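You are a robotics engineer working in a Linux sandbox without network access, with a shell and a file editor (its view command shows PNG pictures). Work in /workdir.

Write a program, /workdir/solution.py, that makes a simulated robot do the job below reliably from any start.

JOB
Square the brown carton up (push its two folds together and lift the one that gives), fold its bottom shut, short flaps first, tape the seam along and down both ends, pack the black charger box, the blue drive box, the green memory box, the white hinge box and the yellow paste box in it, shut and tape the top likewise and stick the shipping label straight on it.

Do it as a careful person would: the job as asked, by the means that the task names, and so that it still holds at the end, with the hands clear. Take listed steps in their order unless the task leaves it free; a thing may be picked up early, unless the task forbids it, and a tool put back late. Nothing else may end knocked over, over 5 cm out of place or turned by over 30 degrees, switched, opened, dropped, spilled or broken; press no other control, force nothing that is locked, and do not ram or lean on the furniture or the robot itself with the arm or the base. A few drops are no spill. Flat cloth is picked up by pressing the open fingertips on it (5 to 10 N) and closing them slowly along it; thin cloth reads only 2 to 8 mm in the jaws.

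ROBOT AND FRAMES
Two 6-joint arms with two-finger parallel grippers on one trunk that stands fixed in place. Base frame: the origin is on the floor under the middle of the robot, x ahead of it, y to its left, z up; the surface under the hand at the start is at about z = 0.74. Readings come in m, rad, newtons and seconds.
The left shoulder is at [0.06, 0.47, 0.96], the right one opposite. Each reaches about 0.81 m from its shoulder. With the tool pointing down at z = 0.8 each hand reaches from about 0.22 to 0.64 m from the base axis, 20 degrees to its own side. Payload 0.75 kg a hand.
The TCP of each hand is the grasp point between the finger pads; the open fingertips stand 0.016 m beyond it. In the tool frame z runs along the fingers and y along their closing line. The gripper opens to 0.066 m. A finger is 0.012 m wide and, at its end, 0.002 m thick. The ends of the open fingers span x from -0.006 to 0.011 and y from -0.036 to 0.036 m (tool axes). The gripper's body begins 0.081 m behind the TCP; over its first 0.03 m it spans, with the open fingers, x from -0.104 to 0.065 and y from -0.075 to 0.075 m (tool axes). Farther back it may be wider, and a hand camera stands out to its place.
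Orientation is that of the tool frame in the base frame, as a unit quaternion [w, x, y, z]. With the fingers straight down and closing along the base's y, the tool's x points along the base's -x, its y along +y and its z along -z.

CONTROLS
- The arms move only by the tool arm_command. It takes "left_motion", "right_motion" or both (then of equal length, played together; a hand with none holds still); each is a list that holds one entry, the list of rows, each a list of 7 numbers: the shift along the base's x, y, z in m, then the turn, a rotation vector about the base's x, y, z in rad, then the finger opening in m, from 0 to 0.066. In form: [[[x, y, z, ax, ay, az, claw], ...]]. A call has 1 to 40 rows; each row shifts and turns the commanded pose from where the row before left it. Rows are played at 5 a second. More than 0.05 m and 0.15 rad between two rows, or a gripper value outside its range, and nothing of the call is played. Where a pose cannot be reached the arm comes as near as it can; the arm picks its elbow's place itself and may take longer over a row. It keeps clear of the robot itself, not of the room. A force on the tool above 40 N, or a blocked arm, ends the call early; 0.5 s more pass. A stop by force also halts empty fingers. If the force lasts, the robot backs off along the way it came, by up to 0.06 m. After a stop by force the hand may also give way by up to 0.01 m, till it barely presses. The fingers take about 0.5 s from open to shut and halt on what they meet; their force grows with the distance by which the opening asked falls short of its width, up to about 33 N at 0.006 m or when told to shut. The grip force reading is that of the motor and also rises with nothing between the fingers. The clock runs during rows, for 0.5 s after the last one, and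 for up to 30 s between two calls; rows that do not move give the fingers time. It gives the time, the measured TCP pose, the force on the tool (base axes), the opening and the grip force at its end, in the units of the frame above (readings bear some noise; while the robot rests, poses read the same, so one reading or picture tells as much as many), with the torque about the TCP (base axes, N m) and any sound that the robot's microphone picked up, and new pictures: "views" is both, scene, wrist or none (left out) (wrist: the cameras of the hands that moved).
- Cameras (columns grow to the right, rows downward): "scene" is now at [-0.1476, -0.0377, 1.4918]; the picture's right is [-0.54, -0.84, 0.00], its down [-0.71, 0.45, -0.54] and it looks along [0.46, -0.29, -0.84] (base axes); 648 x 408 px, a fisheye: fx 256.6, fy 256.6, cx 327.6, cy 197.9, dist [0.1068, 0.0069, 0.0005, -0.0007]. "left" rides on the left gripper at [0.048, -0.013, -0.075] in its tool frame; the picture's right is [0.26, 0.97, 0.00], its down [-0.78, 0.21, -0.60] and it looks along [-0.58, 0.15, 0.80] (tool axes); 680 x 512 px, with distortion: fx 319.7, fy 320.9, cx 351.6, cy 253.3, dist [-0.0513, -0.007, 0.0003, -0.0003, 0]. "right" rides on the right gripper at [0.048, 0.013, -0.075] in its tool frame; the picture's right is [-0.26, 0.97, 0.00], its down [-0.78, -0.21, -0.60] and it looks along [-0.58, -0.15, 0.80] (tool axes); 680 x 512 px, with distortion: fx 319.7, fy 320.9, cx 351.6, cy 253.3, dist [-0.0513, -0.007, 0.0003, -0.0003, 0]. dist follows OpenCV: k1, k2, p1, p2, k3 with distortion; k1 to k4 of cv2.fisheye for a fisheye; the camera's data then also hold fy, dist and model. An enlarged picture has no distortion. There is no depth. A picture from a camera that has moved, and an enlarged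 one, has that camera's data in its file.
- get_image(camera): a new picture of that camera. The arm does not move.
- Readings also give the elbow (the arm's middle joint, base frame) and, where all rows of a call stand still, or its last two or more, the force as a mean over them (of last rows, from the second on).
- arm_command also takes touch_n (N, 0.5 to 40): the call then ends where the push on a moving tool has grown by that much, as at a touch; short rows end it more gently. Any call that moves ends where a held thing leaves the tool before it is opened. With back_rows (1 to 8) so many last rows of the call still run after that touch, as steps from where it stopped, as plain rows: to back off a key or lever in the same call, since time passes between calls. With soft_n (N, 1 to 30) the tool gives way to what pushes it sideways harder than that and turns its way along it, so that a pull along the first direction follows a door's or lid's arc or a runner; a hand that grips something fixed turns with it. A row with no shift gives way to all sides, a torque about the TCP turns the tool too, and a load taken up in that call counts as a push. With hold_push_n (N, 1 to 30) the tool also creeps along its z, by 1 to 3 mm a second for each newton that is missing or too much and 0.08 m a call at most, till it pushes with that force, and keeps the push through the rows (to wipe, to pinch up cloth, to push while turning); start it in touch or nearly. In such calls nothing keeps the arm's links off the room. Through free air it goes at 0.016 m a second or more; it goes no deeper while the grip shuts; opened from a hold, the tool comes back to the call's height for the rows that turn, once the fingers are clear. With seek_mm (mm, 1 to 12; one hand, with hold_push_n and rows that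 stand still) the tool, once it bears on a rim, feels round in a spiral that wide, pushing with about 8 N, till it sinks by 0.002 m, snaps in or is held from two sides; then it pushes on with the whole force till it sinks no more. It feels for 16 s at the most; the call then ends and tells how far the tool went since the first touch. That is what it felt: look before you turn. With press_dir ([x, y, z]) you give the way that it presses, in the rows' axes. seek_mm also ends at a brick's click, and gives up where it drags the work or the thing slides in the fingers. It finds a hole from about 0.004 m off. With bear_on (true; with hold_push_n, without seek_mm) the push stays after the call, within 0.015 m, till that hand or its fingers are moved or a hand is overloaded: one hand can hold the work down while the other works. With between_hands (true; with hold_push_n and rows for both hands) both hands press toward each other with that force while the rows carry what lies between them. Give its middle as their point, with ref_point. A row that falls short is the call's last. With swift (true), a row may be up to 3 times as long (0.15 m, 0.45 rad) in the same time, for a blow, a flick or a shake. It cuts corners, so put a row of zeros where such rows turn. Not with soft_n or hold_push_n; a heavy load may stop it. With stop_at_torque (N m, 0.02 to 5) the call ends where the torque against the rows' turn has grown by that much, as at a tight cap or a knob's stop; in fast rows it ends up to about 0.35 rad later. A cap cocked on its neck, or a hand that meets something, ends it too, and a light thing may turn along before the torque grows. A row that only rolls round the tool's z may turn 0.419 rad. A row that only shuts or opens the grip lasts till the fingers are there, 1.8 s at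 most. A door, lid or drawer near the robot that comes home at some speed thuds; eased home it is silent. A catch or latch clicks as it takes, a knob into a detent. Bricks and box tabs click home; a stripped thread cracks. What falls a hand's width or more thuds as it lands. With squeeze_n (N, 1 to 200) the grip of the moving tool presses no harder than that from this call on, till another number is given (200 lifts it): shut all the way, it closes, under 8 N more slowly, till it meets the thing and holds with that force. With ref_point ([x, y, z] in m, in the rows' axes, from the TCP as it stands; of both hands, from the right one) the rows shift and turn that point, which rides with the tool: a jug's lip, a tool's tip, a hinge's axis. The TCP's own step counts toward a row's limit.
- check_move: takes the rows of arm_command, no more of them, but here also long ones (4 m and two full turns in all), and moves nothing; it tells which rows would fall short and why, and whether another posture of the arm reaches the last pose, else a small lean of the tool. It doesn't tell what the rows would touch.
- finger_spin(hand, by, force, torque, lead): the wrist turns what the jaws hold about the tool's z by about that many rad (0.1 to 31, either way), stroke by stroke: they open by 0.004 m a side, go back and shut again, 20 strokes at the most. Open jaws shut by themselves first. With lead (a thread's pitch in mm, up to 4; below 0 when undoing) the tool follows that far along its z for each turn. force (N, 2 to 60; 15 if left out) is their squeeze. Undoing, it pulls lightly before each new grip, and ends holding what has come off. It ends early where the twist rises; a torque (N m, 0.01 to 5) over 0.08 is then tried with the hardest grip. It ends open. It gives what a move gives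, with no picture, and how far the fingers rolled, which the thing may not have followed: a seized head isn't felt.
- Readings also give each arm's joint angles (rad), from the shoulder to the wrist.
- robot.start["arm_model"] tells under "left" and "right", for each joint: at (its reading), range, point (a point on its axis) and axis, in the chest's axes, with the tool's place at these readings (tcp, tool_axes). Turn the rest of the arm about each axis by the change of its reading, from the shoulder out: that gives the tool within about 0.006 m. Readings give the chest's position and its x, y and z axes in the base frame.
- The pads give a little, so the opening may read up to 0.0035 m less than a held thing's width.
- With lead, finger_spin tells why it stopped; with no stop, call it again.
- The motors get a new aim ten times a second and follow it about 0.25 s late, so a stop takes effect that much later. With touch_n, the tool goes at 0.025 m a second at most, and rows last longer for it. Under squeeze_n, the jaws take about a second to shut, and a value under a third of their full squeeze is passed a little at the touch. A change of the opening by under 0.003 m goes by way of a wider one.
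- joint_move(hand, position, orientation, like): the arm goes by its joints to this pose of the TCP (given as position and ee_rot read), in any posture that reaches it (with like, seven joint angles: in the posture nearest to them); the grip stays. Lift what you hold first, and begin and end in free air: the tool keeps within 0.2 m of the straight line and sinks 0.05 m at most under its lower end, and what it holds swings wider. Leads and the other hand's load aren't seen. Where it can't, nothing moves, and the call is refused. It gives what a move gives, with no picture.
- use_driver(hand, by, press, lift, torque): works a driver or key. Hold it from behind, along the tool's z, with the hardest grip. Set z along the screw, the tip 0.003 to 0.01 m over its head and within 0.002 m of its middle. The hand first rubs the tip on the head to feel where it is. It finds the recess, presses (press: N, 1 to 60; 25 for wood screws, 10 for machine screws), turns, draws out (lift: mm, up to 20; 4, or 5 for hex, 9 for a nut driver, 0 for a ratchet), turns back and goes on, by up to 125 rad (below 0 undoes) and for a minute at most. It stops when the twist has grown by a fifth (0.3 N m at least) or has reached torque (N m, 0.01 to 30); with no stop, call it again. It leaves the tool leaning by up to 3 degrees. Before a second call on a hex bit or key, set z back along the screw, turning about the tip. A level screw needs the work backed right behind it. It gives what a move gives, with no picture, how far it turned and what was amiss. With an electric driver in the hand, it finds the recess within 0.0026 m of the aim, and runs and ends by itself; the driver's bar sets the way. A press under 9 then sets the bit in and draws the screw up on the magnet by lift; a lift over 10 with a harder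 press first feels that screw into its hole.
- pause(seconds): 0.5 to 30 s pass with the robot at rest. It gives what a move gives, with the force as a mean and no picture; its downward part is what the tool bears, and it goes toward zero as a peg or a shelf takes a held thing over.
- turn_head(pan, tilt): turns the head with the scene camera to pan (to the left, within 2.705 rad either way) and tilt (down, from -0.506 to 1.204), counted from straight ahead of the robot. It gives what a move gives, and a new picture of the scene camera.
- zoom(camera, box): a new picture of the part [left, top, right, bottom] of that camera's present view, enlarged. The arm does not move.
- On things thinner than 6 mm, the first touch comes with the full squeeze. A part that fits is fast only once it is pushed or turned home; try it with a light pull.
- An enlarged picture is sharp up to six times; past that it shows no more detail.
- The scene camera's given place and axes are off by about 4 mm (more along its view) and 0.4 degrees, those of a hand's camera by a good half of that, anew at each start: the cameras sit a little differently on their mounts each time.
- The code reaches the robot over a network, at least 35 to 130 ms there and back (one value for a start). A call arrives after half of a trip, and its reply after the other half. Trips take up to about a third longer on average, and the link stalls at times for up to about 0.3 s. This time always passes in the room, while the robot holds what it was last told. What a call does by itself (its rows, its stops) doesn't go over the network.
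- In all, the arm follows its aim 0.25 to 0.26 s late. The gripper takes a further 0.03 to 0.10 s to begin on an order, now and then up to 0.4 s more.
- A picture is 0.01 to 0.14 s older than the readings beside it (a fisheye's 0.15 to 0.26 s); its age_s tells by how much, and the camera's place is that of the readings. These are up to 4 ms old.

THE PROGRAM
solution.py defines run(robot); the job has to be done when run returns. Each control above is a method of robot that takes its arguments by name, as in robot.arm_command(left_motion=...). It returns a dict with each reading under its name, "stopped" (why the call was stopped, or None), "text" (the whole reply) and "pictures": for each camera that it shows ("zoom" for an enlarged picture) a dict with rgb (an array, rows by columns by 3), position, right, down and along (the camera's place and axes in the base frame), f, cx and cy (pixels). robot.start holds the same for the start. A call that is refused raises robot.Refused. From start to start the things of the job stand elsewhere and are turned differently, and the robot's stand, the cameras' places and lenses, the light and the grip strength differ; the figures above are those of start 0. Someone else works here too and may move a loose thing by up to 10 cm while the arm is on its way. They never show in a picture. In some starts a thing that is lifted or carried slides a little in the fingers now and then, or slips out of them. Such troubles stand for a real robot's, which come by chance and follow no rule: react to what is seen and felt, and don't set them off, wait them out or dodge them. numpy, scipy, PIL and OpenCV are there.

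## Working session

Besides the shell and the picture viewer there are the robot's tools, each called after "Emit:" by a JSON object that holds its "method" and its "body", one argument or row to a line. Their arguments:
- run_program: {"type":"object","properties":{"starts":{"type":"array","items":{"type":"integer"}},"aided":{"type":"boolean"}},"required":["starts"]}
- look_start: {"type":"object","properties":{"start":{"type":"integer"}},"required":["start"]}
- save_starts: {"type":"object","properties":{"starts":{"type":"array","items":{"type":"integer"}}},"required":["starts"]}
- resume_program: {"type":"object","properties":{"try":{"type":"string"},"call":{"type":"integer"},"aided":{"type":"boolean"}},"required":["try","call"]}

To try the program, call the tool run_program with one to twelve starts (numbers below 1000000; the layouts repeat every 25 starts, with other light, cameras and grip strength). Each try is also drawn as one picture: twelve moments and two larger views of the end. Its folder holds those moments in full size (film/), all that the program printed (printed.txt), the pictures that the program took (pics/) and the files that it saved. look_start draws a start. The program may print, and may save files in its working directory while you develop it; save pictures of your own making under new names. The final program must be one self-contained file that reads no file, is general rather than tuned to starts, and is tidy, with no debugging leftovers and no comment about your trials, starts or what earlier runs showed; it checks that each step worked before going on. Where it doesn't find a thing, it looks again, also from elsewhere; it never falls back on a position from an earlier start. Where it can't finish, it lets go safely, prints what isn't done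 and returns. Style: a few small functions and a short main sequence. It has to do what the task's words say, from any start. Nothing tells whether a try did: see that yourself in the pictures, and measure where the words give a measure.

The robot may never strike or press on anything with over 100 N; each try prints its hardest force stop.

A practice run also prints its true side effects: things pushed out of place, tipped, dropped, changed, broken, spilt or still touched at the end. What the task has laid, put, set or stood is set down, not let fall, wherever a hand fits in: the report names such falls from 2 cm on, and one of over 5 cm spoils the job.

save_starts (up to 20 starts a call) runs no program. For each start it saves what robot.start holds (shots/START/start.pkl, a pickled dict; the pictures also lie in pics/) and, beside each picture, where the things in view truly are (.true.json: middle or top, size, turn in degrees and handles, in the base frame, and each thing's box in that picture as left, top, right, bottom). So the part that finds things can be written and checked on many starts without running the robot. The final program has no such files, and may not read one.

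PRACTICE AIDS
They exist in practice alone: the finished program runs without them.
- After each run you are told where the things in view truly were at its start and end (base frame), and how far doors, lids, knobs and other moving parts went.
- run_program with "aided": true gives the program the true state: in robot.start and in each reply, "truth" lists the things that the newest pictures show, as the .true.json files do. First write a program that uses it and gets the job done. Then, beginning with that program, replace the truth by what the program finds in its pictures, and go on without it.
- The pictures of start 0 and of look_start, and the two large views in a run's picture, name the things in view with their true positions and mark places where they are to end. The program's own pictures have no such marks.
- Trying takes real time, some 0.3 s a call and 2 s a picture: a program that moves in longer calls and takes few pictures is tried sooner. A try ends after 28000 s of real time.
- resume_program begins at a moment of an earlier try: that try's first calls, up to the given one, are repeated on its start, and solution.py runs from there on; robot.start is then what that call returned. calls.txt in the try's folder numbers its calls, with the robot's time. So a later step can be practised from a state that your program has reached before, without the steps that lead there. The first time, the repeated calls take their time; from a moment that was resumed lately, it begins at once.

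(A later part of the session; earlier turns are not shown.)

```bash
cd /workdir && cat src/20_robot.py
```

```text
# ---------------------------------------------------------------- arms and cameras

JOINTS = [0, 1, 3, 4, 5, 6]
UPPER_ARM, FOREARM, HAND = np.array([0.0595, 0, 0.3]), 0.3, 0.2
LINK_MASSES = (0.8, 0.6, 0.9)
# Spread of an arm's errors: joint offsets, sag of shoulder and elbow, its mount, two links' lengths, the camera's seat.
ARM_ERRORS = np.r_[np.array([1, 0.5, 0.5, 3, 3, 3, 0.08, 0.08, 0.25]) * DEG, 0.01, 0.003, 0.003, 0.25 * DEG, 0.25 * DEG,
                   0.0007, 0.0007, [0.0025] * 3, [0.25 * DEG] * 3]
AS_READ = 0 * ARM_ERRORS
HEAD_ERRORS = np.r_[0.003, 0.003, 0.005, [0.35 * DEG] * 3]
# How far a joint gives per N m, and how far friction holds it back, idle and per N m.
GIVE = np.array([14.5, 3.0, 2.7, 11.0, 8.0, 25.0]) / 1000
DRAG = np.array([[4.2, 2.0, 5.8, 1.8, 1.2, 4.5], [0.0, 1.5, 0.6, 0.0, 0.0, 0.0]]) / 1000
# Points on the gripper's rail, its two cameras, its motor and one finger, in the tool frame.
GRIPPER = np.vstack([lattice([-0.033, -0.077, -0.098], [0.028, 0.077, -0.078], (3, 7, 2)),
                     lattice([0.042, -0.024, -0.094], [0.063, 0.024, -0.074], (2, 3, 2)),
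                     [[x, y, z] for y in (-0.027, 0, 0.027) for x, z in
                      ((-0.108, -0.097), (-0.117, -0.119), (-0.075, -0.139), (-0.07, -0.112), (-0.042, -0.132))],
                     lattice([-0.028, -0.03, -0.19], [0.028, 0.03, -0.135], (2, 3, 3))])
FINGER = np.vstack([lattice([-w, 0, z], [w, t, z], (2, 2, 1)) for w, t, z in
                    ((0.006, 0.002, TIP), (0.011, 0.007, 0), (0.017, 0.013, -0.02), (0.027, 0.021, -0.048))])

FINGER_SHADE = np.vstack([FINGER + [0.004, -0.002, 0.001], FINGER * 1.2, block([0, 0.013, -0.062], [0.032, 0.017, 0])])
GRAIN = 0.0015
TABLE_GRID = np.stack(np.meshgrid(np.arange(0.19, 0.95, GRAIN), np.arange(-0.85, 0.75, GRAIN), TABLE, indexing="ij"), -1)[:, :, 0]

Aim = collections.namedtuple("Aim", "pose opening push", defaults=(None, None, None))
Plan = collections.namedtuple("Plan", "score arm choice run postures opening")


class Arm:
    """One arm's kinematics, its calibration and what it was last told."""

    def __init__(self, name, start):
        model = start["arm_model"][name]
        self.name = name
        self.side = 1 if name == "left" else -1
        self.limits = np.array(model["range"])[JOINTS].T
        self.shoulder = np.array(model["point"][1]) + start["chest position"]
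        self.errors = AS_READ
        self.read(start)
        self.carry()
        self.opening, self.push = OPEN, np.zeros(3)
        self.command, self.goal, self.plan, self.trend = self.reading, self.pose, self.joints, np.zeros(6)

    def read(self, reply):
        w, x, y, z = reply[self.name + "_ee_rot"]
        self.reading = pose(reply[self.name + "_position"], Rotation.from_quat([x, y, z, w]).as_matrix())
        self.joints = self.solve(self.reading, np.array(reply[self.name + "_joint angles"])[JOINTS])[0]
        self.width = reply[self.name + "_width"]
        self.force = np.array(reply[self.name + "_force"])

    def carry(self, points=np.zeros((0, 3)), weight=0.0, middle=0 * Z, contact=TIP * Z):
        """Note what the hand holds: its outline, its weight and where it bears on the work, in the tool frame."""
        self.carried, self.load, self.contact = points, (weight, middle), contact

    def build(self, errors):
        """The shoulder's frame, the upper arm and the forearm's length."""
        return pose(self.shoulder + errors[9:12], turn([*errors[12:14], 0])), UPPER_ARM + errors[14] * Z, FOREARM + errors[15]

    def chain(self, joints, errors=AS_READ):
        """Tool pose, and each joint's point and axis, at these angles."""
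        roll = -self.side * Z
        own_axes = np.array([roll, Y, Y, roll, Y, roll])
        turns = turn(own_axes * joints[..., None])
        mount, upper_arm, forearm = self.build(errors)
        rotation, point, points, axes = mount[:3, :3], mount[:3, 3] + 0 * joints[..., :3], [], []
        for k, link in enumerate((0 * Z, upper_arm, forearm * Z, 0 * Z, 0 * Z, HAND * Z)):
            rotation = rotation @ turns[..., k, :, :]
            points.append(point)
            axes.append(rotation @ own_axes[k])
            point = point + rotation @ link
        return pose(point, rotation), np.stack(points, -2), np.stack(axes, -2)

    def solve(self, target, near, errors=AS_READ):
        """The joint angles for a tool pose that are nearest to the given ones, and how much reach is to spare."""
        mount, upper_arm, forearm = self.build(errors)
        target = inverse(mount) @ target
        wrist = place(target, -HAND * Z)
        reach, swing = np.linalg.norm(wrist, axis=-1), bearing(wrist)
        upper, offset = np.linalg.norm(upper_arm), np.arctan2(upper_arm[0], upper_arm[2])
        bend = np.arccos(np.clip((reach ** 2 - upper ** 2 - forearm ** 2) / (2 * upper * forearm), -1, 1))
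        lean = np.arccos(wrist[..., 2] / reach) - np.arctan2(forearm * np.sin(bend), upper + forearm * np.cos(bend))
        rest = turn(-Y * (lean + bend)[..., None]) @ turn(-Z * swing[..., None]) @ target[..., :3, :3]
        joints = np.stack([-self.side * swing, lean - offset, bend + offset, -self.side * bearing(rest[..., 2]),
                           np.arccos(np.clip(rest[..., 2, 2], -1, 1)),
                           -self.side * np.arctan2(rest[..., 2, 1], -rest[..., 2, 0])], -1)
        one, other = wrap(joints - near), wrap(flipped(joints) - near)
        return near + np.where((one ** 2 - other ** 2).sum(-1, keepdims=True) < 0, one, other), upper + forearm - reach

    def weight(self, joints):
        """The torque of the arm's own weight on each joint."""
        tool, points, axes = self.chain(joints)
        centres = [points[..., 1:3, :].mean(-2), points[..., 2:4, :].mean(-2), place(tool, -0.11 * Z)]
        return sum(-9.81 * mass * np.cross(axes, centre[..., None, :] - points)[..., 2] * (np.arange(6) <= last)
                   for mass, centre, last in zip(LINK_MASSES, centres, (1, 2, 5)))

    def twist(self, joints, errors):
        """How far each joint truly stands from its reading."""
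        sag = (self.weight(joints) - [0, 6, 3, 0, 0, 0]) * [0, errors[6], errors[7], 0, 0, 0]
        return errors[:6] + sag + joints * [0, errors[8], 0, 0, 0, 0]

    def true_pose(self, joints, errors=None):
        errors = self.errors if errors is None else errors
        return self.chain(joints + self.twist(joints, errors), errors)[0]

    @property
    def pose(self):
        return self.true_pose(self.joints)

    def camera_pose(self, view, errors):
        return self.true_pose(view.joints, errors) @ view.seat @ pose(errors[16:19], turn(errors[19:]))

    def posture(self, target, near):
        """The joint readings with which the tool truly is at the target, and how much reach is to spare."""
        actual, spare = self.solve(target, near + self.errors[:6], self.errors)
        return actual - self.twist(actual - self.errors[:6], self.errors), spare

    def follow(self, runs, onward):
        """The postures along runs of poses, for each way to begin them, and each one's least margin in rad."""
        first = wrap(self.posture(runs[:, 0], self.plan)[0])
        postures, margin = [first[None] if onward else np.array([first, wrap(flipped(first))])], np.inf
        for targets in runs.swapaxes(0, 1):
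            joints, spare = self.posture(targets, postures[-1])
            inside = np.minimum(joints - self.limits[0], self.limits[1] - joints).min(-1)
            steady = 0.8 - np.abs(joints - postures[-1]).max(-1)
            bent = joints[..., 4] * np.sign(postures[0][..., 4]) - 0.1
            margin = np.minimum(margin, np.min([inside, 15 * spare - 0.05 + 0 * inside, steady, bent], axis=0))
            postures.append(joints)
        return np.stack(postures[1:], -2), margin

    def outline(self, joints, opening):
        """Points along the links, on the gripper's body, and on the fingers and their load."""
        tool, points, _ = self.chain(joints + self.errors[:6], self.errors)
        links = np.concatenate([np.linspace(points[..., 1, :], points[..., 2, :], 6, axis=-2)[..., 2:, :],
                                np.linspace(points[..., 2, :], points[..., 3, :], 9, axis=-2)[..., 1:, :]], -2)
        finger = FINGER + opening / 2 * Y
        ends = place(tool, np.vstack([finger, finger * [1, -1, 1], self.carried]))
        return links.reshape(-1, 3), place(tool, GRIPPER).reshape(-1, 3), ends.reshape(-1, 3)

    def row(self, aim):
        """The next row toward an aim, allowing for calibration, sag, friction and the wanted push."""
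        joints, _ = self.posture(aim.pose, self.plan)
        self.trend = np.clip(self.trend + (joints - self.plan) / 0.002, -1, 1)
        tool, points, axes = self.chain(joints)
        torque = self.weight(joints)
        for force, point in ((-self.load[0] * Z, self.load[1]), (-aim.push, self.contact)):
            torque += (axes * np.cross(place(tool, point) - points, force)).sum(1)
        lead = self.trend * (DRAG[0] + DRAG[1] * np.abs(torque)) - GIVE * torque
        step = gap(self.command, self.chain(joints + lead)[0])
        step /= max(1, np.linalg.norm(step[:3]) / 0.049, np.linalg.norm(step[3:]) / 0.148)
        self.command, self.plan = nudged(self.command, step), joints
        self.goal, self.opening, self.push = aim
        return np.r_[step, np.clip(aim.opening, 0, OPEN)].tolist()


def flipped(joints):
    """The other posture of the wrist that gives the same tool pose."""
    return joints * [1, 1, 1, 1, -1, 1] + [0, 0, 0, np.pi, 0, np.pi]


def as_aim(target):
    return target if isinstance(target, Aim) else Aim(target)


def densified(runs):
    """Runs of poses with so many put between that no step is long."""
    steps = gap(runs[:, :-1], runs[:, 1:])
    lengths = np.maximum(np.linalg.norm(steps[..., :3], axis=-1) / 0.04, np.linalg.norm(steps[..., 3:], axis=-1) / 0.2)
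    between = [nudged(runs[:, k], steps[:, k] * share) for k, length in enumerate(lengths.max(0))
               for share in np.linspace(0, 1, int(length) + 2)[1:]]
    return np.stack([runs[:, 0]] + between, 1)


def thinned(aims, begin):
    """Those of a path's aims that lie about a row apart."""
    kept = []
    for aim, following in zip(aims, aims[1:]):
        step = gap(kept[-1].pose if kept else begin, following.pose)
        if np.linalg.norm(step[:3]) > 0.048 or np.linalg.norm(step[3:]) > 0.144:
            kept.append(aim)
    return kept + aims[-1:]


def displaced(plan, change):
    """The plan with its run moved along with the thing that it works on."""
    return plan._replace(run=[aim._replace(pose=change @ aim.pose) for aim in plan.run])


def sound(plans, enough=0.12):
    return all(plan.score > enough for plan in plans)


def first_sound(options, plans_for, enough=0.3):
    """The first option whose plans all have enough to spare, or else the one whose worst plan is best."""
    best = (0, None)
    for option in options:
        worst = np.inf
        for plan in plans_for(option):
            worst = min(worst, plan.score)
            if worst <= best[0]:
                break
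        best = max(best, (worst, option), key=lambda entry: entry[0])
        if worst >= enough:
            break
    if best[1] is None:
        raise Failed("the arms have no room for it")
    return best[1]


class Rig:
    """The robot, moved and read in true coordinates, and the solids that it knows of."""

    def __init__(self, robot):
        self.robot = robot
        self.left, self.right = (Arm(name, robot.start) for name in HANDS)
        self.arms = (self.left, self.right)
        self.head_errors = np.zeros(6)
        self.balance = collections.defaultdict(float)
        self.heard = ""
        self.world = {"table": Solid(pose([0.6, 0, TABLE - 0.05]), [0.5, 1.5, 0.05]),
                      "trunk": Solid(pose([-0.1, 0, 0.6]), [0.275, 0.65, 0.24]),
                      "mast": Solid(pose([-0.25, 0, 1.2]), [0.12, 0.12, 0.5])}

    def other(self, arm):
        return self.right if arm is self.left else self.left

    def call(self, control, **arguments):
        reply = getattr(self.robot, control)(**arguments)
        self.heard += "".join(line for line in reply["text"].splitlines() if line.startswith("heard"))
        if "left_position" in reply:
            for arm in self.arms:
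                arm.read(reply)
        return reply

    def move(self, paths, speed=0.2, spin=0.6, rest=1, **options):
        """Play {arm: [pose or Aim, ...]} together."""
        tracks = {arm: [Aim(arm.goal, arm.opening, arm.push)] for arm in paths}
        for stage in zip(*paths.values()):
            begins = [track[-1] for track in tracks.values()]
            ends = [Aim(*(old if new is None else new for old, new in zip(begin, as_aim(end)))) for begin, end in zip(begins, stage)]
            gaps = [gap(begin.pose, end.pose) for begin, end in zip(begins, ends)]
            seconds = max(max(np.linalg.norm(g[:3]) / speed, np.linalg.norm(g[3:]) / spin,
                              np.linalg.norm(end.push - begin.push) / 15) for g, begin, end in zip(gaps, begins, ends))
            count = max(1, int(np.ceil(5 * seconds - 0.05)))
            for track, begin, end, g in zip(tracks.values(), begins, ends, gaps):
                track += [Aim(nudged(begin.pose, g * s), *(a + (b - a) * s for a, b in zip(begin[1:], end[1:])))
                          for s in np.arange(1, count + 1) / count]
        tracks = {arm: track[1:] + track[-1:] * rest for arm, track in tracks.items()}
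        total = len(next(iter(tracks.values())))
        for part in np.array_split(np.arange(total), -(-total // 40)):
            motions = {arm.name + "_motion": [[arm.row(track[k]) for k in part]] for arm, track in tracks.items()}
            reply = self.call("arm_command", **motions, **options)
            if reply["stopped"] or "out of reach" in reply["text"]:
                for arm in paths:
                    self.sync(arm)
                raise Failed(f"a move was cut short ({reply['stopped'] or 'out of reach'})")

    def sync(self, arm):
        """Tell the arm to stay where it is, so that the robot's commanded pose is the one kept here."""
        arm.command, arm.plan, arm.trend = arm.reading, arm.joints, np.zeros(6)
        arm.row(Aim(arm.pose, arm.opening, np.zeros(3)))
        x, y, z, w = Rotation.from_matrix(arm.command[:3, :3]).as_quat()
        self.call("joint_move", hand=arm.name, position=arm.command[:3, 3].tolist(), orientation=[w, x, y, z],
                  like=np.insert(arm.joints, 2, 0).tolist())

    def grip(self, arm, opening, **options):
        self.move({arm: [Aim(opening=opening)]}, rest=3, **options)

    @contextlib.contextmanager
    def supposing(self, changes):
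        """Plan for a while as if these solids were in the world; None takes one out."""
        kept = self.world
        self.world = {name: solid for name, solid in {**kept, **changes}.items() if solid}
        try:
            yield
        finally:
            self.world = kept

    def room(self, points, ignore=()):
        """How far each point is from the nearest solid."""
        return np.min([solid.distance(points) for name, solid in self.world.items() if name not in ignore], axis=0)

    def clearance(self, arm, postures, opening, touch=(), beside=None):
        """How far the arm keeps from the other arm and from all solids, but for those that its fingers may touch."""
        other = self.other(arm)
        links, body, ends = arm.outline(postures, opening)
        theirs = other.outline(*((beside.postures, beside.opening) if beside else (other.plan, other.opening)))
        gaps = [self.room(links).min() - 0.04, self.room(body).min(), self.room(ends, touch).min()]
        for points, radius in ((theirs[0], 0.045), (np.vstack(theirs[1:]), 0.008)):
            tree = spatial.cKDTree(points)
            gaps += [tree.query(mine, distance_upper_bound=0.14)[0].min() - radius - own
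                     for mine, own in ((links, 0.04), (np.vstack([body, ends]), 0))]
        return min(gaps)

    def plan(self, arm, make, opening, touch=(), beside=None, onward=False, **choices):
        """Of the runs that make gives for all choices, each listed best first, the one with the most to spare."""
        ranks = list(itertools.product(*(range(len(values)) for values in choices.values())))
        picks = [{name: values[k] for (name, values), k in zip(choices.items(), rank)} for rank in ranks]
        runs = [[as_aim(target) for target in make(**pick)] for pick in picks]
        poses = np.array([[arm.goal] * onward + [aim.pose for aim in run if aim.pose is not None] for run in runs])
        postures, margins = arm.follow(densified(poses), onward)
        cost = 0.05 * np.array([sum(rank) for rank in ranks]) + 0.04 * np.abs(postures[:, :, 0] - arm.plan).max(-1)
        merit = lambda spare, cost: np.where(spare < 0, spare - cost / 100, np.minimum(spare, 1) / (1 + cost))
        hopes, best = merit(margins / 0.25, cost), Plan(-np.inf, *[None] * 5)
        for wrist, k in zip(*np.unravel_index(np.argsort(-hopes, axis=None), hopes.shape)):
            if hopes[wrist, k] <= best.score or hopes[wrist, k] < 0 and best.arm:
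                break
            spare = min(margins[wrist, k] / 0.25, self.clearance(arm, postures[wrist, k], opening, touch, beside) / 0.025)
            if merit(spare, cost[wrist, k]) > best.score:
                best = Plan(float(merit(spare, cost[wrist, k])), arm, picks[k], runs[k], postures[wrist, k], opening)
        note("plan", make.__qualname__, arm.name, best.score, best.choice)
        return best

    def find_way(self, arm, goal, opening):
        """Postures that lead to the goal clear of everything, by way of one or two others if need be."""
        chance, best = np.random.default_rng(0), (-np.inf, None)
        clear = lambda postures: self.clearance(arm, np.array(postures), max(opening, arm.opening))
        wanted = min(0.025, clear([arm.plan, goal]) - 0.003)
        for trial in range(400):
            shares = np.sort(chance.random(0 if trial == 0 else 1 + trial % 2))
            spread = min(1, 0.15 + trial / 100) * np.array([0.5, 0.4, 0.4, 0.6, 0.5, 0.5])
            stops = [np.clip(arm.plan + (goal - arm.plan) * share + spread * (chance.normal(size=6) - [0, 1, 0, 0, 0, 0]),
                             arm.limits[0] + 0.1, arm.limits[1] - 0.1) for share in shares]
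            if stops and clear(stops) < 0.03:
                continue
            way = np.vstack([np.linspace(a, b, 2 + int(np.abs(b - a).max() / 0.08))[1:]
                             for a, b in zip([arm.plan] + stops, stops + [goal])])
            best = max(best, (clear(way), way), key=lambda entry: entry[0])
            if best[0] >= wanted:
                break
        note("way", arm.name, trial, best[0], wanted)
        if best[0] < wanted - 0.015:
            raise Failed(f"the {arm.name} arm finds no clear way")
        return best[1]

    def travel(self, arm, goal, opening):
        """Bring the arm through free air to a posture."""
        way = [Aim(target, opening) for target in arm.true_pose(self.find_way(arm, goal, opening))]
        self.move({arm: thinned(way, arm.goal)}, speed=0.24, spin=0.72)

    def enter(self, *plans):
        """Bring the arms to where their plans begin."""
        for plan in plans:
            if plan.score < 0:
                raise Failed(f"the {plan.arm.name} arm cannot get at its work")
        for plan in plans:
            self.travel(plan.arm, plan.postures[0], plan.opening if not len(plan.arm.carried) else plan.arm.opening)

    def play(self, plans, part, **options):
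        """Play a slice of the plans' runs together."""
        self.move({plan.arm: plan.run[part] for plan in plans}, **options)

    def look(self, arm):
        """A picture of a hand's camera, at its true pose."""
        view = View(self.call("get_image", camera=arm.name)["pictures"][arm.name])
        view.arm, view.joints, view.seat = arm, arm.joints, inverse(arm.reading) @ view.told
        view.pose, view.balance = arm.camera_pose(view, arm.errors), self.balance[arm.name]
        view.blind = [place(arm.pose, (FINGER_SHADE + arm.width / 2 * Y) * [1, side, 1]) for side in (1, -1)]
        return view

    def turn_head(self, pan, tilt):
        self.overview = View(self.call("turn_head", pan=pan, tilt=tilt)["pictures"]["scene"])
        return self.overview

    def survey(self, points):
        """An enlarged picture of the head's camera that holds these points, at its true pose."""
        pixels = self.overview.pixels(points).reshape(-1, 2)
        middle, half = (pixels.max(0) + pixels.min(0)) / 2, np.ptp(pixels, axis=0).max() / 2
        size = np.array(self.overview.rgb.shape[1::-1])
        box = np.r_[np.maximum(middle - half, 0), np.minimum(middle + half, size)]
        view = View(self.call("zoom", camera="scene", box=[int(v) for v in box])["pictures"]["zoom"])
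        view.arm = None
        view.pose, view.balance = view.told @ pose(self.head_errors[:3], turn(self.head_errors[3:])), self.balance["head"]
        view.blind = [block([0.14, 0, 0.82], [0.034, 0.61, 0.016])]
        for arm in self.arms:
            links, body, ends = arm.outline(arm.joints, arm.width)
            view.blind += [block(link, 0.035) for link in links] + [body, ends[:2 * len(FINGER)]]
        return view

    def panorama(self):
        """The whole table as the head would see it if it looked straight down."""
        tiles = [self.survey(block([x, y, TABLE], [0.19, 0.21, 0])) for x in (0.76, 0.4) for y in (-0.65, 0.55, -0.25, 0.15)]
        eye, focal = tiles[0].eye, (tiles[0].eye[2] - TABLE) / GRAIN
        view = View(dict(rgb=np.zeros(TABLE_GRID.shape, np.uint8), f=focal, position=eye, right=Y, down=X, along=-Z,
                         **dict(zip(("cy", "cx"), (eye - TABLE_GRID[0, 0]) / GRAIN))))
        for tile in tiles:
            shown = tile.shows(TABLE_GRID)
            view.rgb[shown] = tile.sample(TABLE_GRID)[shown]
        view.arm, view.balance, view.blind = None, tile.balance, tile.blind
        return view
```

```bash
cd /workdir && cat src/30_calibrate.py src/35_seeing.py
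```

```text
# ---------------------------------------------------------------- calibration

PARKED = np.array([-0.1, -0.35, 1.75, 0.0, 1.55, -0.1])
LOOKOUTS = np.array([[0.94, -0.2, 1.97, -0.29, 0.85, 0.66], [0.89, -0.19, 2.4, -1.22, 0.74, 0.26],
                     [1.12, 0.06, 1.59, -0.66, 1.46, -0.99], [0.84, 0.7, 0.89, -0.47, 1.7, 0.22],
                     [0.9, 0.3, 1.4, 0.1, 1.0, 1.4], [0.53, -0.06, 2.3, 1.15, 0.55, -0.34],
                     [-0.25, -0.06, 2.25, 0.99, 1.17, -1.14], [-0.45, -0.54, 2.31, 0.84, 1.6, -0.82]])


def joint_path(arm, joints, steps=8):
    """Poses that lead the arm straight through its joint space to these angles."""
    return [arm.true_pose(q) for q in np.linspace(arm.plan, joints, steps + 1)[1:]]


def parked(arm):
    return Plan(1, arm, {}, [], PARKED[None], OPEN)


def park(rig, *arms):
    for arm in arms:
        rig.travel(arm, PARKED, OPEN)


def find_tracks(views):
    """Marks seen in several pictures: rows of (mark, picture), their slopes, and the marks' rough places."""
    sift, found = cv2.SIFT_create(nfeatures=900, contrastThreshold=0.02), []
    for view in views:
        grey = cv2.cvtColor(view.rgb, cv2.COLOR_RGB2GRAY)
        keys, codes = sift.detectAndCompute(grey, None)
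        pixels = np.array([key.pt for key in keys]) - 0.25
        found.append((view.slopes(pixels), view.rays(pixels), np.sqrt(codes / codes.sum(1, keepdims=True))))
    first = np.cumsum([0] + [len(f[0]) for f in found])
    links = []
    for i, j in itertools.combinations(range(len(views)), 2):
        if not (views[i].arm or views[j].arm):
            continue
        distance = 2 - 2 * found[i][2] @ found[j][2].T
        nearest = np.partition(distance, 1, axis=1)
        a = np.flatnonzero(nearest[:, 0] < 0.55 * nearest[:, 1])
        b = distance[a].argmin(1)
        normal = unit(np.cross(found[i][1][a], views[j].eye - views[i].eye))
        likely = np.abs((normal * found[j][1][b]).sum(1)) < 0.2
        likely &= np.linalg.norm(found[i][0][a] - found[j][0][b], axis=1) > 0.01
        a, b = a[likely], b[likely]
        if len(a) >= 12:
            _, good = cv2.findEssentialMat(found[i][0][a], found[j][0][b], np.eye(3), cv2.RANSAC, 0.99, 0.003, 300)
            if good is not None and good.sum() >= 10:
                links += list(np.c_[a + first[i], b + first[j]][good.ravel() > 0])
    graph = sparse.coo_matrix((np.ones(len(links)), np.transpose(links)), shape=(first[-1],) * 2)
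    groups = sparse.csgraph.connected_components(graph, directed=False)[1]
    owner = np.repeat(np.arange(len(views)), np.diff(first))
    slopes, rays = (np.vstack([f[k] for f in found]) for k in (0, 1))
    eyes = np.array([view.eye for view in views])
    rows, marks = [], []
    for group in np.flatnonzero(np.bincount(groups) >= 3):
        keys = np.flatnonzero(groups == group)
        across = np.eye(3) - rays[keys, :, None] * rays[keys, None, :]
        mark = np.linalg.lstsq(across.sum(0), np.einsum("nij,nj->i", across, eyes[owner[keys]]), rcond=None)[0]
        if len(set(owner[keys])) == len(keys) and 0.15 < mark[0] < 1 and 0.65 < mark[2] < 1.1:
            rows += [(len(marks), owner[key], key) for key in keys]
            marks.append(mark)
    rows = np.array(rows)
    return rows[:, :2], slopes[rows[:, 2]], np.array(marks)


def camera_poses(rig, views, errors):
    left, right, head = np.split(errors, [len(ARM_ERRORS), 2 * len(ARM_ERRORS)])
    return np.array([v.arm.camera_pose(v, left if v.arm.side > 0 else right) if v.arm
                     else v.told @ pose(head[:3], turn(head[3:])) for v in views])


def error_prior(rig, spread):
    """The weights of the errors: whatever its joints' offsets, a hand that points down before its shoulder is read nearly right."""
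    pulls = []
    for arm in rig.arms:
        joints, _ = arm.solve(pose([0.5, arm.shoulder[1], 0.9], aim(-Z, Y)), PARKED)
        pulls.append(np.transpose([(arm.true_pose(joints, step) - arm.chain(joints)[0])[:3, 3] for step in np.diag(ARM_ERRORS)]))
    pull = sparse.block_diag(pulls + [np.zeros((1, 6))]).toarray() / 0.0015
    return np.eye(len(spread)) + pull.T @ pull


def adjust_bundle(rig, views):
    """The errors of both arms and the head that make all pictures agree, and the share of marks that fit."""
    rows, slopes, marks = find_tracks(views)
    mark, owner = rows.T
    spread = np.r_[ARM_ERRORS, ARM_ERRORS, HEAD_ERRORS]
    focal = np.array([min(view.focal[0], 600) for view in views])[owner, None]
    errors, prior = np.zeros(len(spread)), error_prior(rig, spread)
    for count, tolerance in enumerate(np.r_[np.geomspace(30, 0.6, 10), [0.6] * 4]):
        cameras = camera_poses(rig, views, errors * spread)
        if count % 5 == 0:
            pull = np.array([[gap(a, b) / 0.01 for a, b in zip(cameras, camera_poses(rig, views, (errors + step) * spread))]
                             for step in 0.01 * np.eye(len(spread))]).transpose(1, 2, 0)
        offset, axes = marks[mark] - cameras[owner, :3, 3], cameras[owner, :3, :3]
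        local = np.einsum("nij,ni->nj", axes, offset)
        miss = (local[:, :2] / local[:, 2:] - slopes) * focal
        weight = 1 / np.sqrt(1 + (miss ** 2).sum(1, keepdims=True) / tolerance ** 2)
        lens = np.concatenate([np.tile(np.eye(2), (len(mark), 1, 1)), -(local[:, :2] / local[:, 2:])[:, :, None]], 2)
        by_mark = lens @ axes.transpose(0, 2, 1) * (weight * focal / local[:, 2:])[:, :, None]
        by_error = np.concatenate([-by_mark, np.cross(by_mark, offset[:, None])], 2) @ pull[owner]
        both = np.concatenate([by_mark, by_error, (miss * weight)[:, :, None]], 2)
        sums = np.zeros((len(marks), 3, both.shape[2]))
        np.add.at(sums, mark, by_mark.transpose(0, 2, 1) @ both)
        solved = np.linalg.solve(sums[:, :, :3] + 10 * np.eye(3), sums[:, :, 3:])
        flat = both[:, :, 3:].reshape(2 * len(mark), -1)
        system = flat.T @ flat - np.einsum("nij,nik->jk", sums[:, :, 3:], solved)
        step = -np.linalg.solve(system[:-1, :-1] + prior, system[:-1, -1] + prior @ errors)
        errors += step
        marks -= solved[:, :, -1] + solved[:, :, :-1] @ step
    fits = np.linalg.norm(miss, axis=1) < 1.5
    note("bundle", len(marks), np.bincount(owner[fits], minlength=len(views)), np.median(np.linalg.norm(miss, axis=1)), errors)
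    return errors * spread, fits.mean()


def calibrate(rig):
    """Learn how far the arms and the head truly stand from their readings."""
    rig.move({arm: [shifted(arm.goal, max(0, 1.0 - arm.goal[2, 3]) * Z)] for arm in rig.arms})
    for arm in rig.arms:
        rig.sync(arm)
    views = []
    for left, right in zip(LOOKOUTS[::-1], LOOKOUTS):
        rig.move({rig.left: joint_path(rig.left, left), rig.right: joint_path(rig.right, right)},
                 speed=0.24, spin=0.7, rest=3)
        views += [rig.look(arm) for arm in rig.arms]
    rig.move({arm: joint_path(arm, PARKED) for arm in rig.arms}, speed=0.24, spin=0.7)
    rig.turn_head(-0.1, 0.85)
    views += [rig.survey(block([x, y, 0.8], [0.1, 0.15, 0.06])) for x, y in
              ((0.7, -0.25), (0.7, 0.05), (0.65, 0.4), (0.45, 0.3), (0.48, 0.05))]
    keep("calibration", views)
    errors, share = adjust_bundle(rig, views)
    if share < 0.6:
        raise Failed("the cameras' pictures do not agree")
    rig.left.errors, rig.right.errors, rig.head_errors = np.split(errors, [len(ARM_ERRORS), 2 * len(ARM_ERRORS)])
    for arm in rig.arms:
        arm.goal = arm.true_pose(arm.plan)
    white_balance(rig, views)


# ---------------------------------------------------------------- seeing

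# The least and the greatest tones of each colour.
TINTS = {"brown": ((-1.4, -0.14, -0.14), (0.9, 0.14, 0.2)), "red": ((-1.5, 0.35, -0.7), (1, 3, 0)),
         "blue": ((-1.5, -3, -3), (1, -0.3, -0.52)), "green": ((-1.5, -3, -0.12), (1, -0.35, 3)),
         "yellow": ((-1.2, -0.25, 0.3), (1, 0.12, 4)), "orange": ((-1.2, 0.08, 0.04), (0.8, 0.5, 1.5)),
         "white": ((0.0, -0.33, -0.42), (2, -0.08, -0.14)), "black": ((-5, -0.45, -0.55), (-0.08, -0.1, -0.17))}

Sighting = collections.namedtuple("Sighting", "score share frame")


def tinted(tones, low, high):
    """How surely tones lie between bounds."""
    inside = np.minimum(tones - np.float32(low), np.float32(high) - tones)
    return np.clip(np.minimum(np.minimum(inside[..., 0], inside[..., 1]), inside[..., 2]) / 0.06 + 0.5, 0, 1)


class Look:
    """What a thing shows: the edges of its solids, each with the colour beside it (None: it only hides others)."""

    def __init__(self, parts, step):
        self.solids = [solid for solid, _ in parts]
        edges = [(solid.edges(step), TINTS[tint]) for solid, tint in parts if tint]
        self.edges = np.vstack([pairs for pairs, _ in edges])
        self.bounds = np.float32([bounds for pairs, bounds in edges for _ in pairs])
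        self.stride = 0.012 / np.linalg.norm(self.edges[:, 0, :2], axis=1).max()

    def evidence(self, view, frame, frames, width):
        """For frames near the given one, how well each edge point in sight lies within a width of such an edge."""
        eye = place(inverse(frame), view.eye)
        seen = ~np.any([solid.hides(eye, self.edges[:, 0]) for solid in self.solids], axis=0)
        seen = np.flatnonzero(seen)[::1 + len(self.edges) // 200 * (len(frames) > 500)]
        edges, (low, high) = self.edges[seen], self.bounds[seen].swapaxes(0, 1)
        way = np.diff(view.pixels(place(frame, edges)), axis=1)[:, 0] + 1e-9
        reach = np.maximum(1.2, width * view.focal[0] / np.linalg.norm(edges[:, 0] - eye, axis=1))
        across = unit(way)[:, ::-1] * [1, -1] * reach[:, None]
        pixels = view.pixels(place(frames, edges[:, 0]))
        one, other = view.tones_at(pixels + across), view.tones_at(pixels - across)
        contrast = np.linalg.norm(one - other, axis=-1)
        return np.maximum(tinted(one, low, high), tinted(other, low, high)) * contrast / (contrast + 0.12)

    def score(self, views, frame, frames, width):
        """What cannot be seen counts neither for nor against a frame."""
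        return sum(np.nansum(self.evidence(view, frame, frames, width) - 0.2, axis=1) for view in views) / len(self.edges)

    def fit(self, views, frame, spread, leash=0.0):
        """The best frame within about a spread of shifts and turns, in the frame's own axes."""
        chance, spread = np.random.default_rng(0), np.array(spread, float)
        middle, cover = np.zeros(6), np.eye(6)
        count = 60 * np.count_nonzero(spread)
        for width in np.geomspace(max(spread[:3].max() / 1.5, 0.0015), 0.0007, 3 + 2 * np.count_nonzero(spread)):
            steps = chance.multivariate_normal(middle, cover, count) * (spread > 0)
            frames = frame @ nudged(np.eye(4), np.vstack([middle, steps]) * spread)
            scores = self.score(views, frames[0], frames[1:], width) - leash * (steps ** 2).sum(1)
            best = steps[np.argsort(-scores)[:count // 8]]
            middle, cover = best.mean(0), 0.3 * cover + np.cov(best.T)
        return self.judge(views, frame @ nudged(np.eye(4), middle * spread))

    def judge(self, views, frame):
        found = np.hstack([self.evidence(view, frame, frame[None], 0.0015)[0] for view in views])
        return Sighting(np.nansum(found - 0.2) / len(self.edges), np.nansum(found) / (np.isfinite(found).sum() + 10), frame)

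    def search(self, views, spots, yaws, count=4):
        """Sightings of the likeliest few level frames, well apart, of those at these spots and turns."""
        yaws = np.arange(*yaws, self.stride)
        scores = np.array([self.score(views, level(*spots.mean(0), yaw), pose(spots, turn(yaw * Z)), 0.005) for yaw in yaws])
        for _ in range(count):
            k, best = np.unravel_index(scores.argmax(), scores.shape)
            yield self.settle(views, level(*spots[best], yaws[k]))
            scores[np.ix_(np.abs(yaws - yaws[k]) < 2.5 * self.stride, np.linalg.norm(spots - spots[best], axis=1) < 0.025)] = -1

    def settle(self, views, frame):
        return self.fit(views, frame, [0.005, 0.005, 0, 0, 0, 0.6 * self.stride])


def tones_of(view, points):
    return view.tones_at(view.pixels(points)[None])[0]


def white_balance(rig, views):
    """Learn the tones of the table's wood in each camera."""
    table = lattice([0.25, -0.5, TABLE], [0.65, 0.25, TABLE], (20, 30, 1))
    for name, arm in (("head", None), *zip(HANDS, rig.arms)):
        tones = np.vstack([tones_of(view, table) for view in views if view.arm is arm])
        rig.balance[name] = np.median(tones[tinted(tones, (3.5, 0.08, 0.15), (5.5, 0.35, 0.5)) > 0.5], axis=0)
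```

```bash
cd /workdir && cat src/40_things.py src/50_finding.py
```

```text
# ---------------------------------------------------------------- the things of the job

CARD, FLAP = 0.0035, 0.091
LENGTH, BREADTH, DEPTH = 0.24, 0.18, 0.101
BODY = np.array([BREADTH / 2 + CARD, LENGTH / 2 + CARD, DEPTH / 2])
FLAT = 88
BOXES = {"blue drive box": (0.105, 0.052, 0.022), "green memory box": (0.095, 0.042, 0.019),
         "black charger box": (0.1, 0.055, 0.036), "white hinge box": (0.085, 0.05, 0.028),
         "yellow paste box": (0.11, 0.032, 0.022)}
# The label's half size, the feeder's with the label's free end, and where on the feeder the label lies.
LABEL, FEEDER, LABEL_SEAT = np.array([0.06, 0.0455, 0.0003]), np.array([0.071, 0.06, 0.0375]), np.array([-0.011, 0, 0.0375])
# The tape gun as it lies on its side, x from handle to roller: the middles and sizes of its parts.
ROLLER, ROLLER_RADIUS = np.array([0.141, -0.0495, 0.027]), 0.0128
ROLL, ROLL_RADIUS = np.array([0.039, 0.009, 0.027]), 0.054
HANDLE, HANDLE_HALF = np.array([-0.088, -0.016, 0.027]), np.array([0.065, 0.01, 0.016])
GUN_WEIGHT = 4.5
GUN_OUTLINE = np.vstack([ring(middle + side * 0.027 * Z, radius, count) for side in (-1, 1) for middle, radius, count in
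                         ((ROLL, ROLL_RADIUS, 12), (ROLLER, ROLLER_RADIUS, 6))]
                        + [lattice(HANDLE - HANDLE_HALF, HANDLE + HANDLE_HALF, (5, 2, 2))])


def new_box(name):
    half = np.array(BOXES[name]) / 2
    return Solid(pose((TABLE + half[2]) * Z), half, Look([(Solid(pose(), half), name.split()[0])], 0.01))


def new_feeder():
    parts = [(Solid(pose(LABEL_SEAT), LABEL), "white"), (Solid(pose([0.016, 0, -0.001]), [0.054, 0.059, 0.036]), "black")]
    return Solid(pose((TABLE + FEEDER[2]) * Z), FEEDER, Look(parts, 0.014))


@dataclasses.dataclass
class Carton:
    """The carton: the frame under its middle (y along it, to the left), how often it has been tumbled, how high its upper
    flaps stand, by how many degrees its end walls lean to the right while it lies, and whether its inside counts as room."""

    frame: np.ndarray
    tumbles: int = 0
    flaps: float = FLAP
    lean: float = 0.0
    hollow: bool = False

    def but(self, **changes):
        return dataclasses.replace(self, **changes)

    @property
    def middle(self):
        """The level frame at its middle; the first tumble brings the bottom up, the third the top."""
        return shifted(self.frame, (BODY[0], BODY[2] + FLAP, BODY[0], BODY[2] + CARD)[self.tumbles] * Z)

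    @property
    def body(self):
        """The frame at its middle, with z toward its bottom."""
        return self.middle @ pose(0 * Z, turn((self.tumbles - 1) * np.pi / 2 * Y))

    @property
    def lid(self):
        """The level frame between the hinges of the upper long flaps."""
        return shifted(self.middle, BODY[2] * Z)

    @property
    def ends(self):
        """How far the bottom flaps and the top flaps stand out."""
        return ((FLAP, FLAP), (self.flaps, FLAP), (CARD, FLAP), (CARD, self.flaps))[self.tumbles]

    @property
    def sway(self):
        """How far the leaning end walls take the upper wall from its place, in the body's frame."""
        return BREADTH * (heading(-self.lean * DEG) - X)

    @property
    def solid(self):
        bottom, top = self.ends
        return Solid(self.body @ pose((self.sway + (bottom - top) * Z) / 2), BODY + (self.sway * [1, -1, 1] + (bottom + top) * Z) / 2)

    @property
    def corners(self):
        return self.solid.corners

    @property
    def look(self):
        """Walls and flaps; flaps that stand ajar only hide."""
        hinges = [[-BREADTH / 2, side * LENGTH / 2, 0] + upper * (BREADTH * X + self.sway)
                  for upper, side in ((0, 1), (0, -1), (1, -1), (1, 1))]
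        parts = []
        for short, begin, end in zip((0, 1, 0, 1), hinges, np.roll(hinges, -1, 0)):
            wall = inverse(self.frame) @ self.body @ level(*(begin + end) / 2, bearing(end - begin) - np.pi / 2)
            width, depth = np.linalg.norm(end - begin) / 2, DEPTH / 2 - short * CARD
            parts.append((Solid(wall @ pose(CARD / 2 * X), [CARD / 2, width + CARD / 2, depth]), "brown"))
            for way, out in zip((1, -1), self.ends):
                fold = np.pi / 2 if out < FLAP and short else np.arccos((out - CARD) / (FLAP - CARD))
                flap = wall @ pose(way * depth * Z, turn(-way * fold * Y)) @ pose([CARD / 2, 0, way * FLAP / 2])
                parts.append((Solid(flap, [CARD / 2, width - 0.004, FLAP / 2]), None if CARD < out < FLAP else "brown"))
        return Look(parts, 0.022)

    def distance(self, points):
        if self.hollow:
            local = place(inverse(self.lid), points)
            sideways = (np.abs(local[..., :2]) - BODY[:2] + CARD).max(-1)
            return np.hypot(sideways, np.maximum(local[..., 2] - FLAP + 0.025, 0))
        return self.solid.distance(points)


class Gun:
    """The tape gun where it lies."""

    look = Look([(Disc(ROLL + 0.024 * Z, 0.0355), "red"), (Disc(ROLL + 0.024 * Z, ROLL_RADIUS), "orange"),
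                 (Disc(ROLLER + 0.027 * Z, 0.0122), "black"), (Solid(pose(HANDLE), HANDLE_HALF - 0.001), "red")], 0.013)
    frame = pose(TABLE * Z)

    @property
    def corners(self):
        return place(self.frame, GUN_OUTLINE)

    def distance(self, points):
        local = place(inverse(self.frame), points)
        rounds = [np.maximum(np.linalg.norm((local - middle)[..., :2], axis=-1) - radius, local[..., 2] - 0.06)
                  for middle, radius in ((ROLL, ROLL_RADIUS), (ROLLER - [0.015, -0.008, 0], 0.03))]
        return np.min(rounds + [Solid(pose(HANDLE), HANDLE_HALF).distance(local)], axis=0)


class Clutter:
    """Whatever else stands on the table, from a map of its heights on every sixth point of the table's grid."""

    def __init__(self, heights):
        self.cell = 6 * GRAIN
        free = heights[..., None] <= np.arange(50) * self.cell
        self.room = (ndimage.distance_transform_edt(free) - 0.5).astype(np.float32) * self.cell

    def distance(self, points):
        cells = np.moveaxis((points - TABLE_GRID[0, 0]) / self.cell, -1, 0)
        return ndimage.map_coordinates(self.room, cells, order=1, mode="nearest")


# ---------------------------------------------------------------- finding things

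def spots_in(low, high, height):
    return lattice([*low, height], [*high, height], [*(np.subtract(high, low) / 0.007).astype(int), 1])


def bare_table(view):
    """Where the panorama shows wood or card, shiny patches included, and where it shows something else."""
    brown = tinted(view.tones, *TINTS["brown"]) > 0.5
    smooth = np.linalg.norm(np.gradient(view.tones, axis=(0, 1)), axis=(0, 3)) < 0.04
    patches, count = ndimage.label(smooth)
    wood = brown | smooth & (ndimage.mean(brown, patches, np.arange(count + 1)) > 0.6)[patches]
    other = ndimage.binary_opening(~wood & np.isfinite(view.tones[..., 0]), np.ones((7, 7)))
    other = ndimage.binary_fill_holes(np.pad(other, ((0, 1), (0, 0)), constant_values=True))[:-1]
    return wood & ~other, other


def stands_free(view, box, frame):
    """How much bare table shows round a box."""
    rim = place(frame, lattice(-box.half - [0.012, 0.012, 0], box.half + [0.012, 0.012, 0], (12, 8, 1)))
    bare = tinted(tones_of(view, rim[~Solid(frame, box.half + 0.004).hides(view.eye, rim)]), *TINTS["brown"])
    return np.nansum(bare) / (np.isfinite(bare).sum() + 1)


def scan_for(rig, view, name, thing, tint, mark, area, yaws):
    """Find a thing in the panorama, at those spots in an area that have its colour at a mark."""
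    spots, (wood, other) = spots_in(*area, thing.frame[2, 3]), bare_table(view)
    near = lambda found, size: view.sample(spots[None] + mark, cv2.blur(np.float32(found), (int(size / GRAIN),) * 2))[0]
    likely = (near(tinted(view.tones, *TINTS[tint]) > 0.5, 0.06) > 0.08) & (near(wood, 0.25) > 0.2)
    bulky = near(ndimage.distance_transform_edt(other) > 0.044 / GRAIN, 0.09) > 0
    sightings = [seen for part in (likely & bulky, likely & ~bulky) if part.any() for seen in thing.look.search([view], spots[part], yaws)]
    worth = lambda seen: seen.score * (stands_free(view, thing, seen.frame) ** 2 if name in BOXES else 1)
    best = max(sightings, key=worth, default=Sighting(0, 0, thing.frame))
    note("scan", name, best.score, best.share, max([0] + [worth(s) / worth(best) for s in sightings if np.linalg.norm(gap(s.frame, best.frame)[:3]) > 0.03]))
    thing.frame, rig.world[name] = best.frame, thing
    if name != "carton":
        view.hide(thing.corners)
    return best


def map_clutter(rig, view):
    """Note the table's edges, the wall on its right, and all on it that is neither bare wood nor a thing of the job.

    What hides the table to its far end is a board that leans back; all else is low."""
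    wood, other, grid = (part[::6, ::6] for part in (*bare_table(view), TABLE_GRID))
    right = np.argmax(wood[:45].mean(0) > 0.25)
    front = np.argmax(wood[:, right:90].mean(1) > 0.15)
    other[:front + 2], other[:, :right + 2] = False, False
    behind = np.logical_and.accumulate(~wood[::-1])[::-1]
    heights = np.maximum(0.035 * other, 6 * GRAIN * np.tan(62 * DEG) * np.cumsum(behind & other, 0))
    rig.zone = np.array([grid[front, right, :2], [0.75, 0.6]])
    rig.world["clutter"] = Clutter(heights)
    rig.world["wall"] = Solid(pose([0.5, grid[0, right, 1] - 0.61, 1]), [1, 0.5, 1])
    return heights


def scan(rig):
    view = rig.panorama()
    table, half_turn = ((0.18, -0.62), (0.78, 0.48)), (-np.pi / 2, np.pi / 2)
    scan_for(rig, view, "label feeder", new_feeder(), "white", LABEL_SEAT, table, (-1.1, 1.1))
    scan_for(rig, view, "tape gun", Gun(), "red", ROLL + 0.024 * Z, ((0.25, -0.78), (0.65, -0.2)), (-0.9, 0.9))
    for name in sorted(BOXES, key=lambda name: name.startswith(("black", "white"))):
        scan_for(rig, view, name, new_box(name), name.split()[0], BOXES[name][2] / 2 * Z, table, half_turn)
    scan_for(rig, view, "carton", Carton(pose(TABLE * Z), lean=FLAT), "brown", 0 * Z, ((0.28, -0.36), (0.55, 0.08)), (-0.7, 0.7))
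    return view, map_clutter(rig, view)
```

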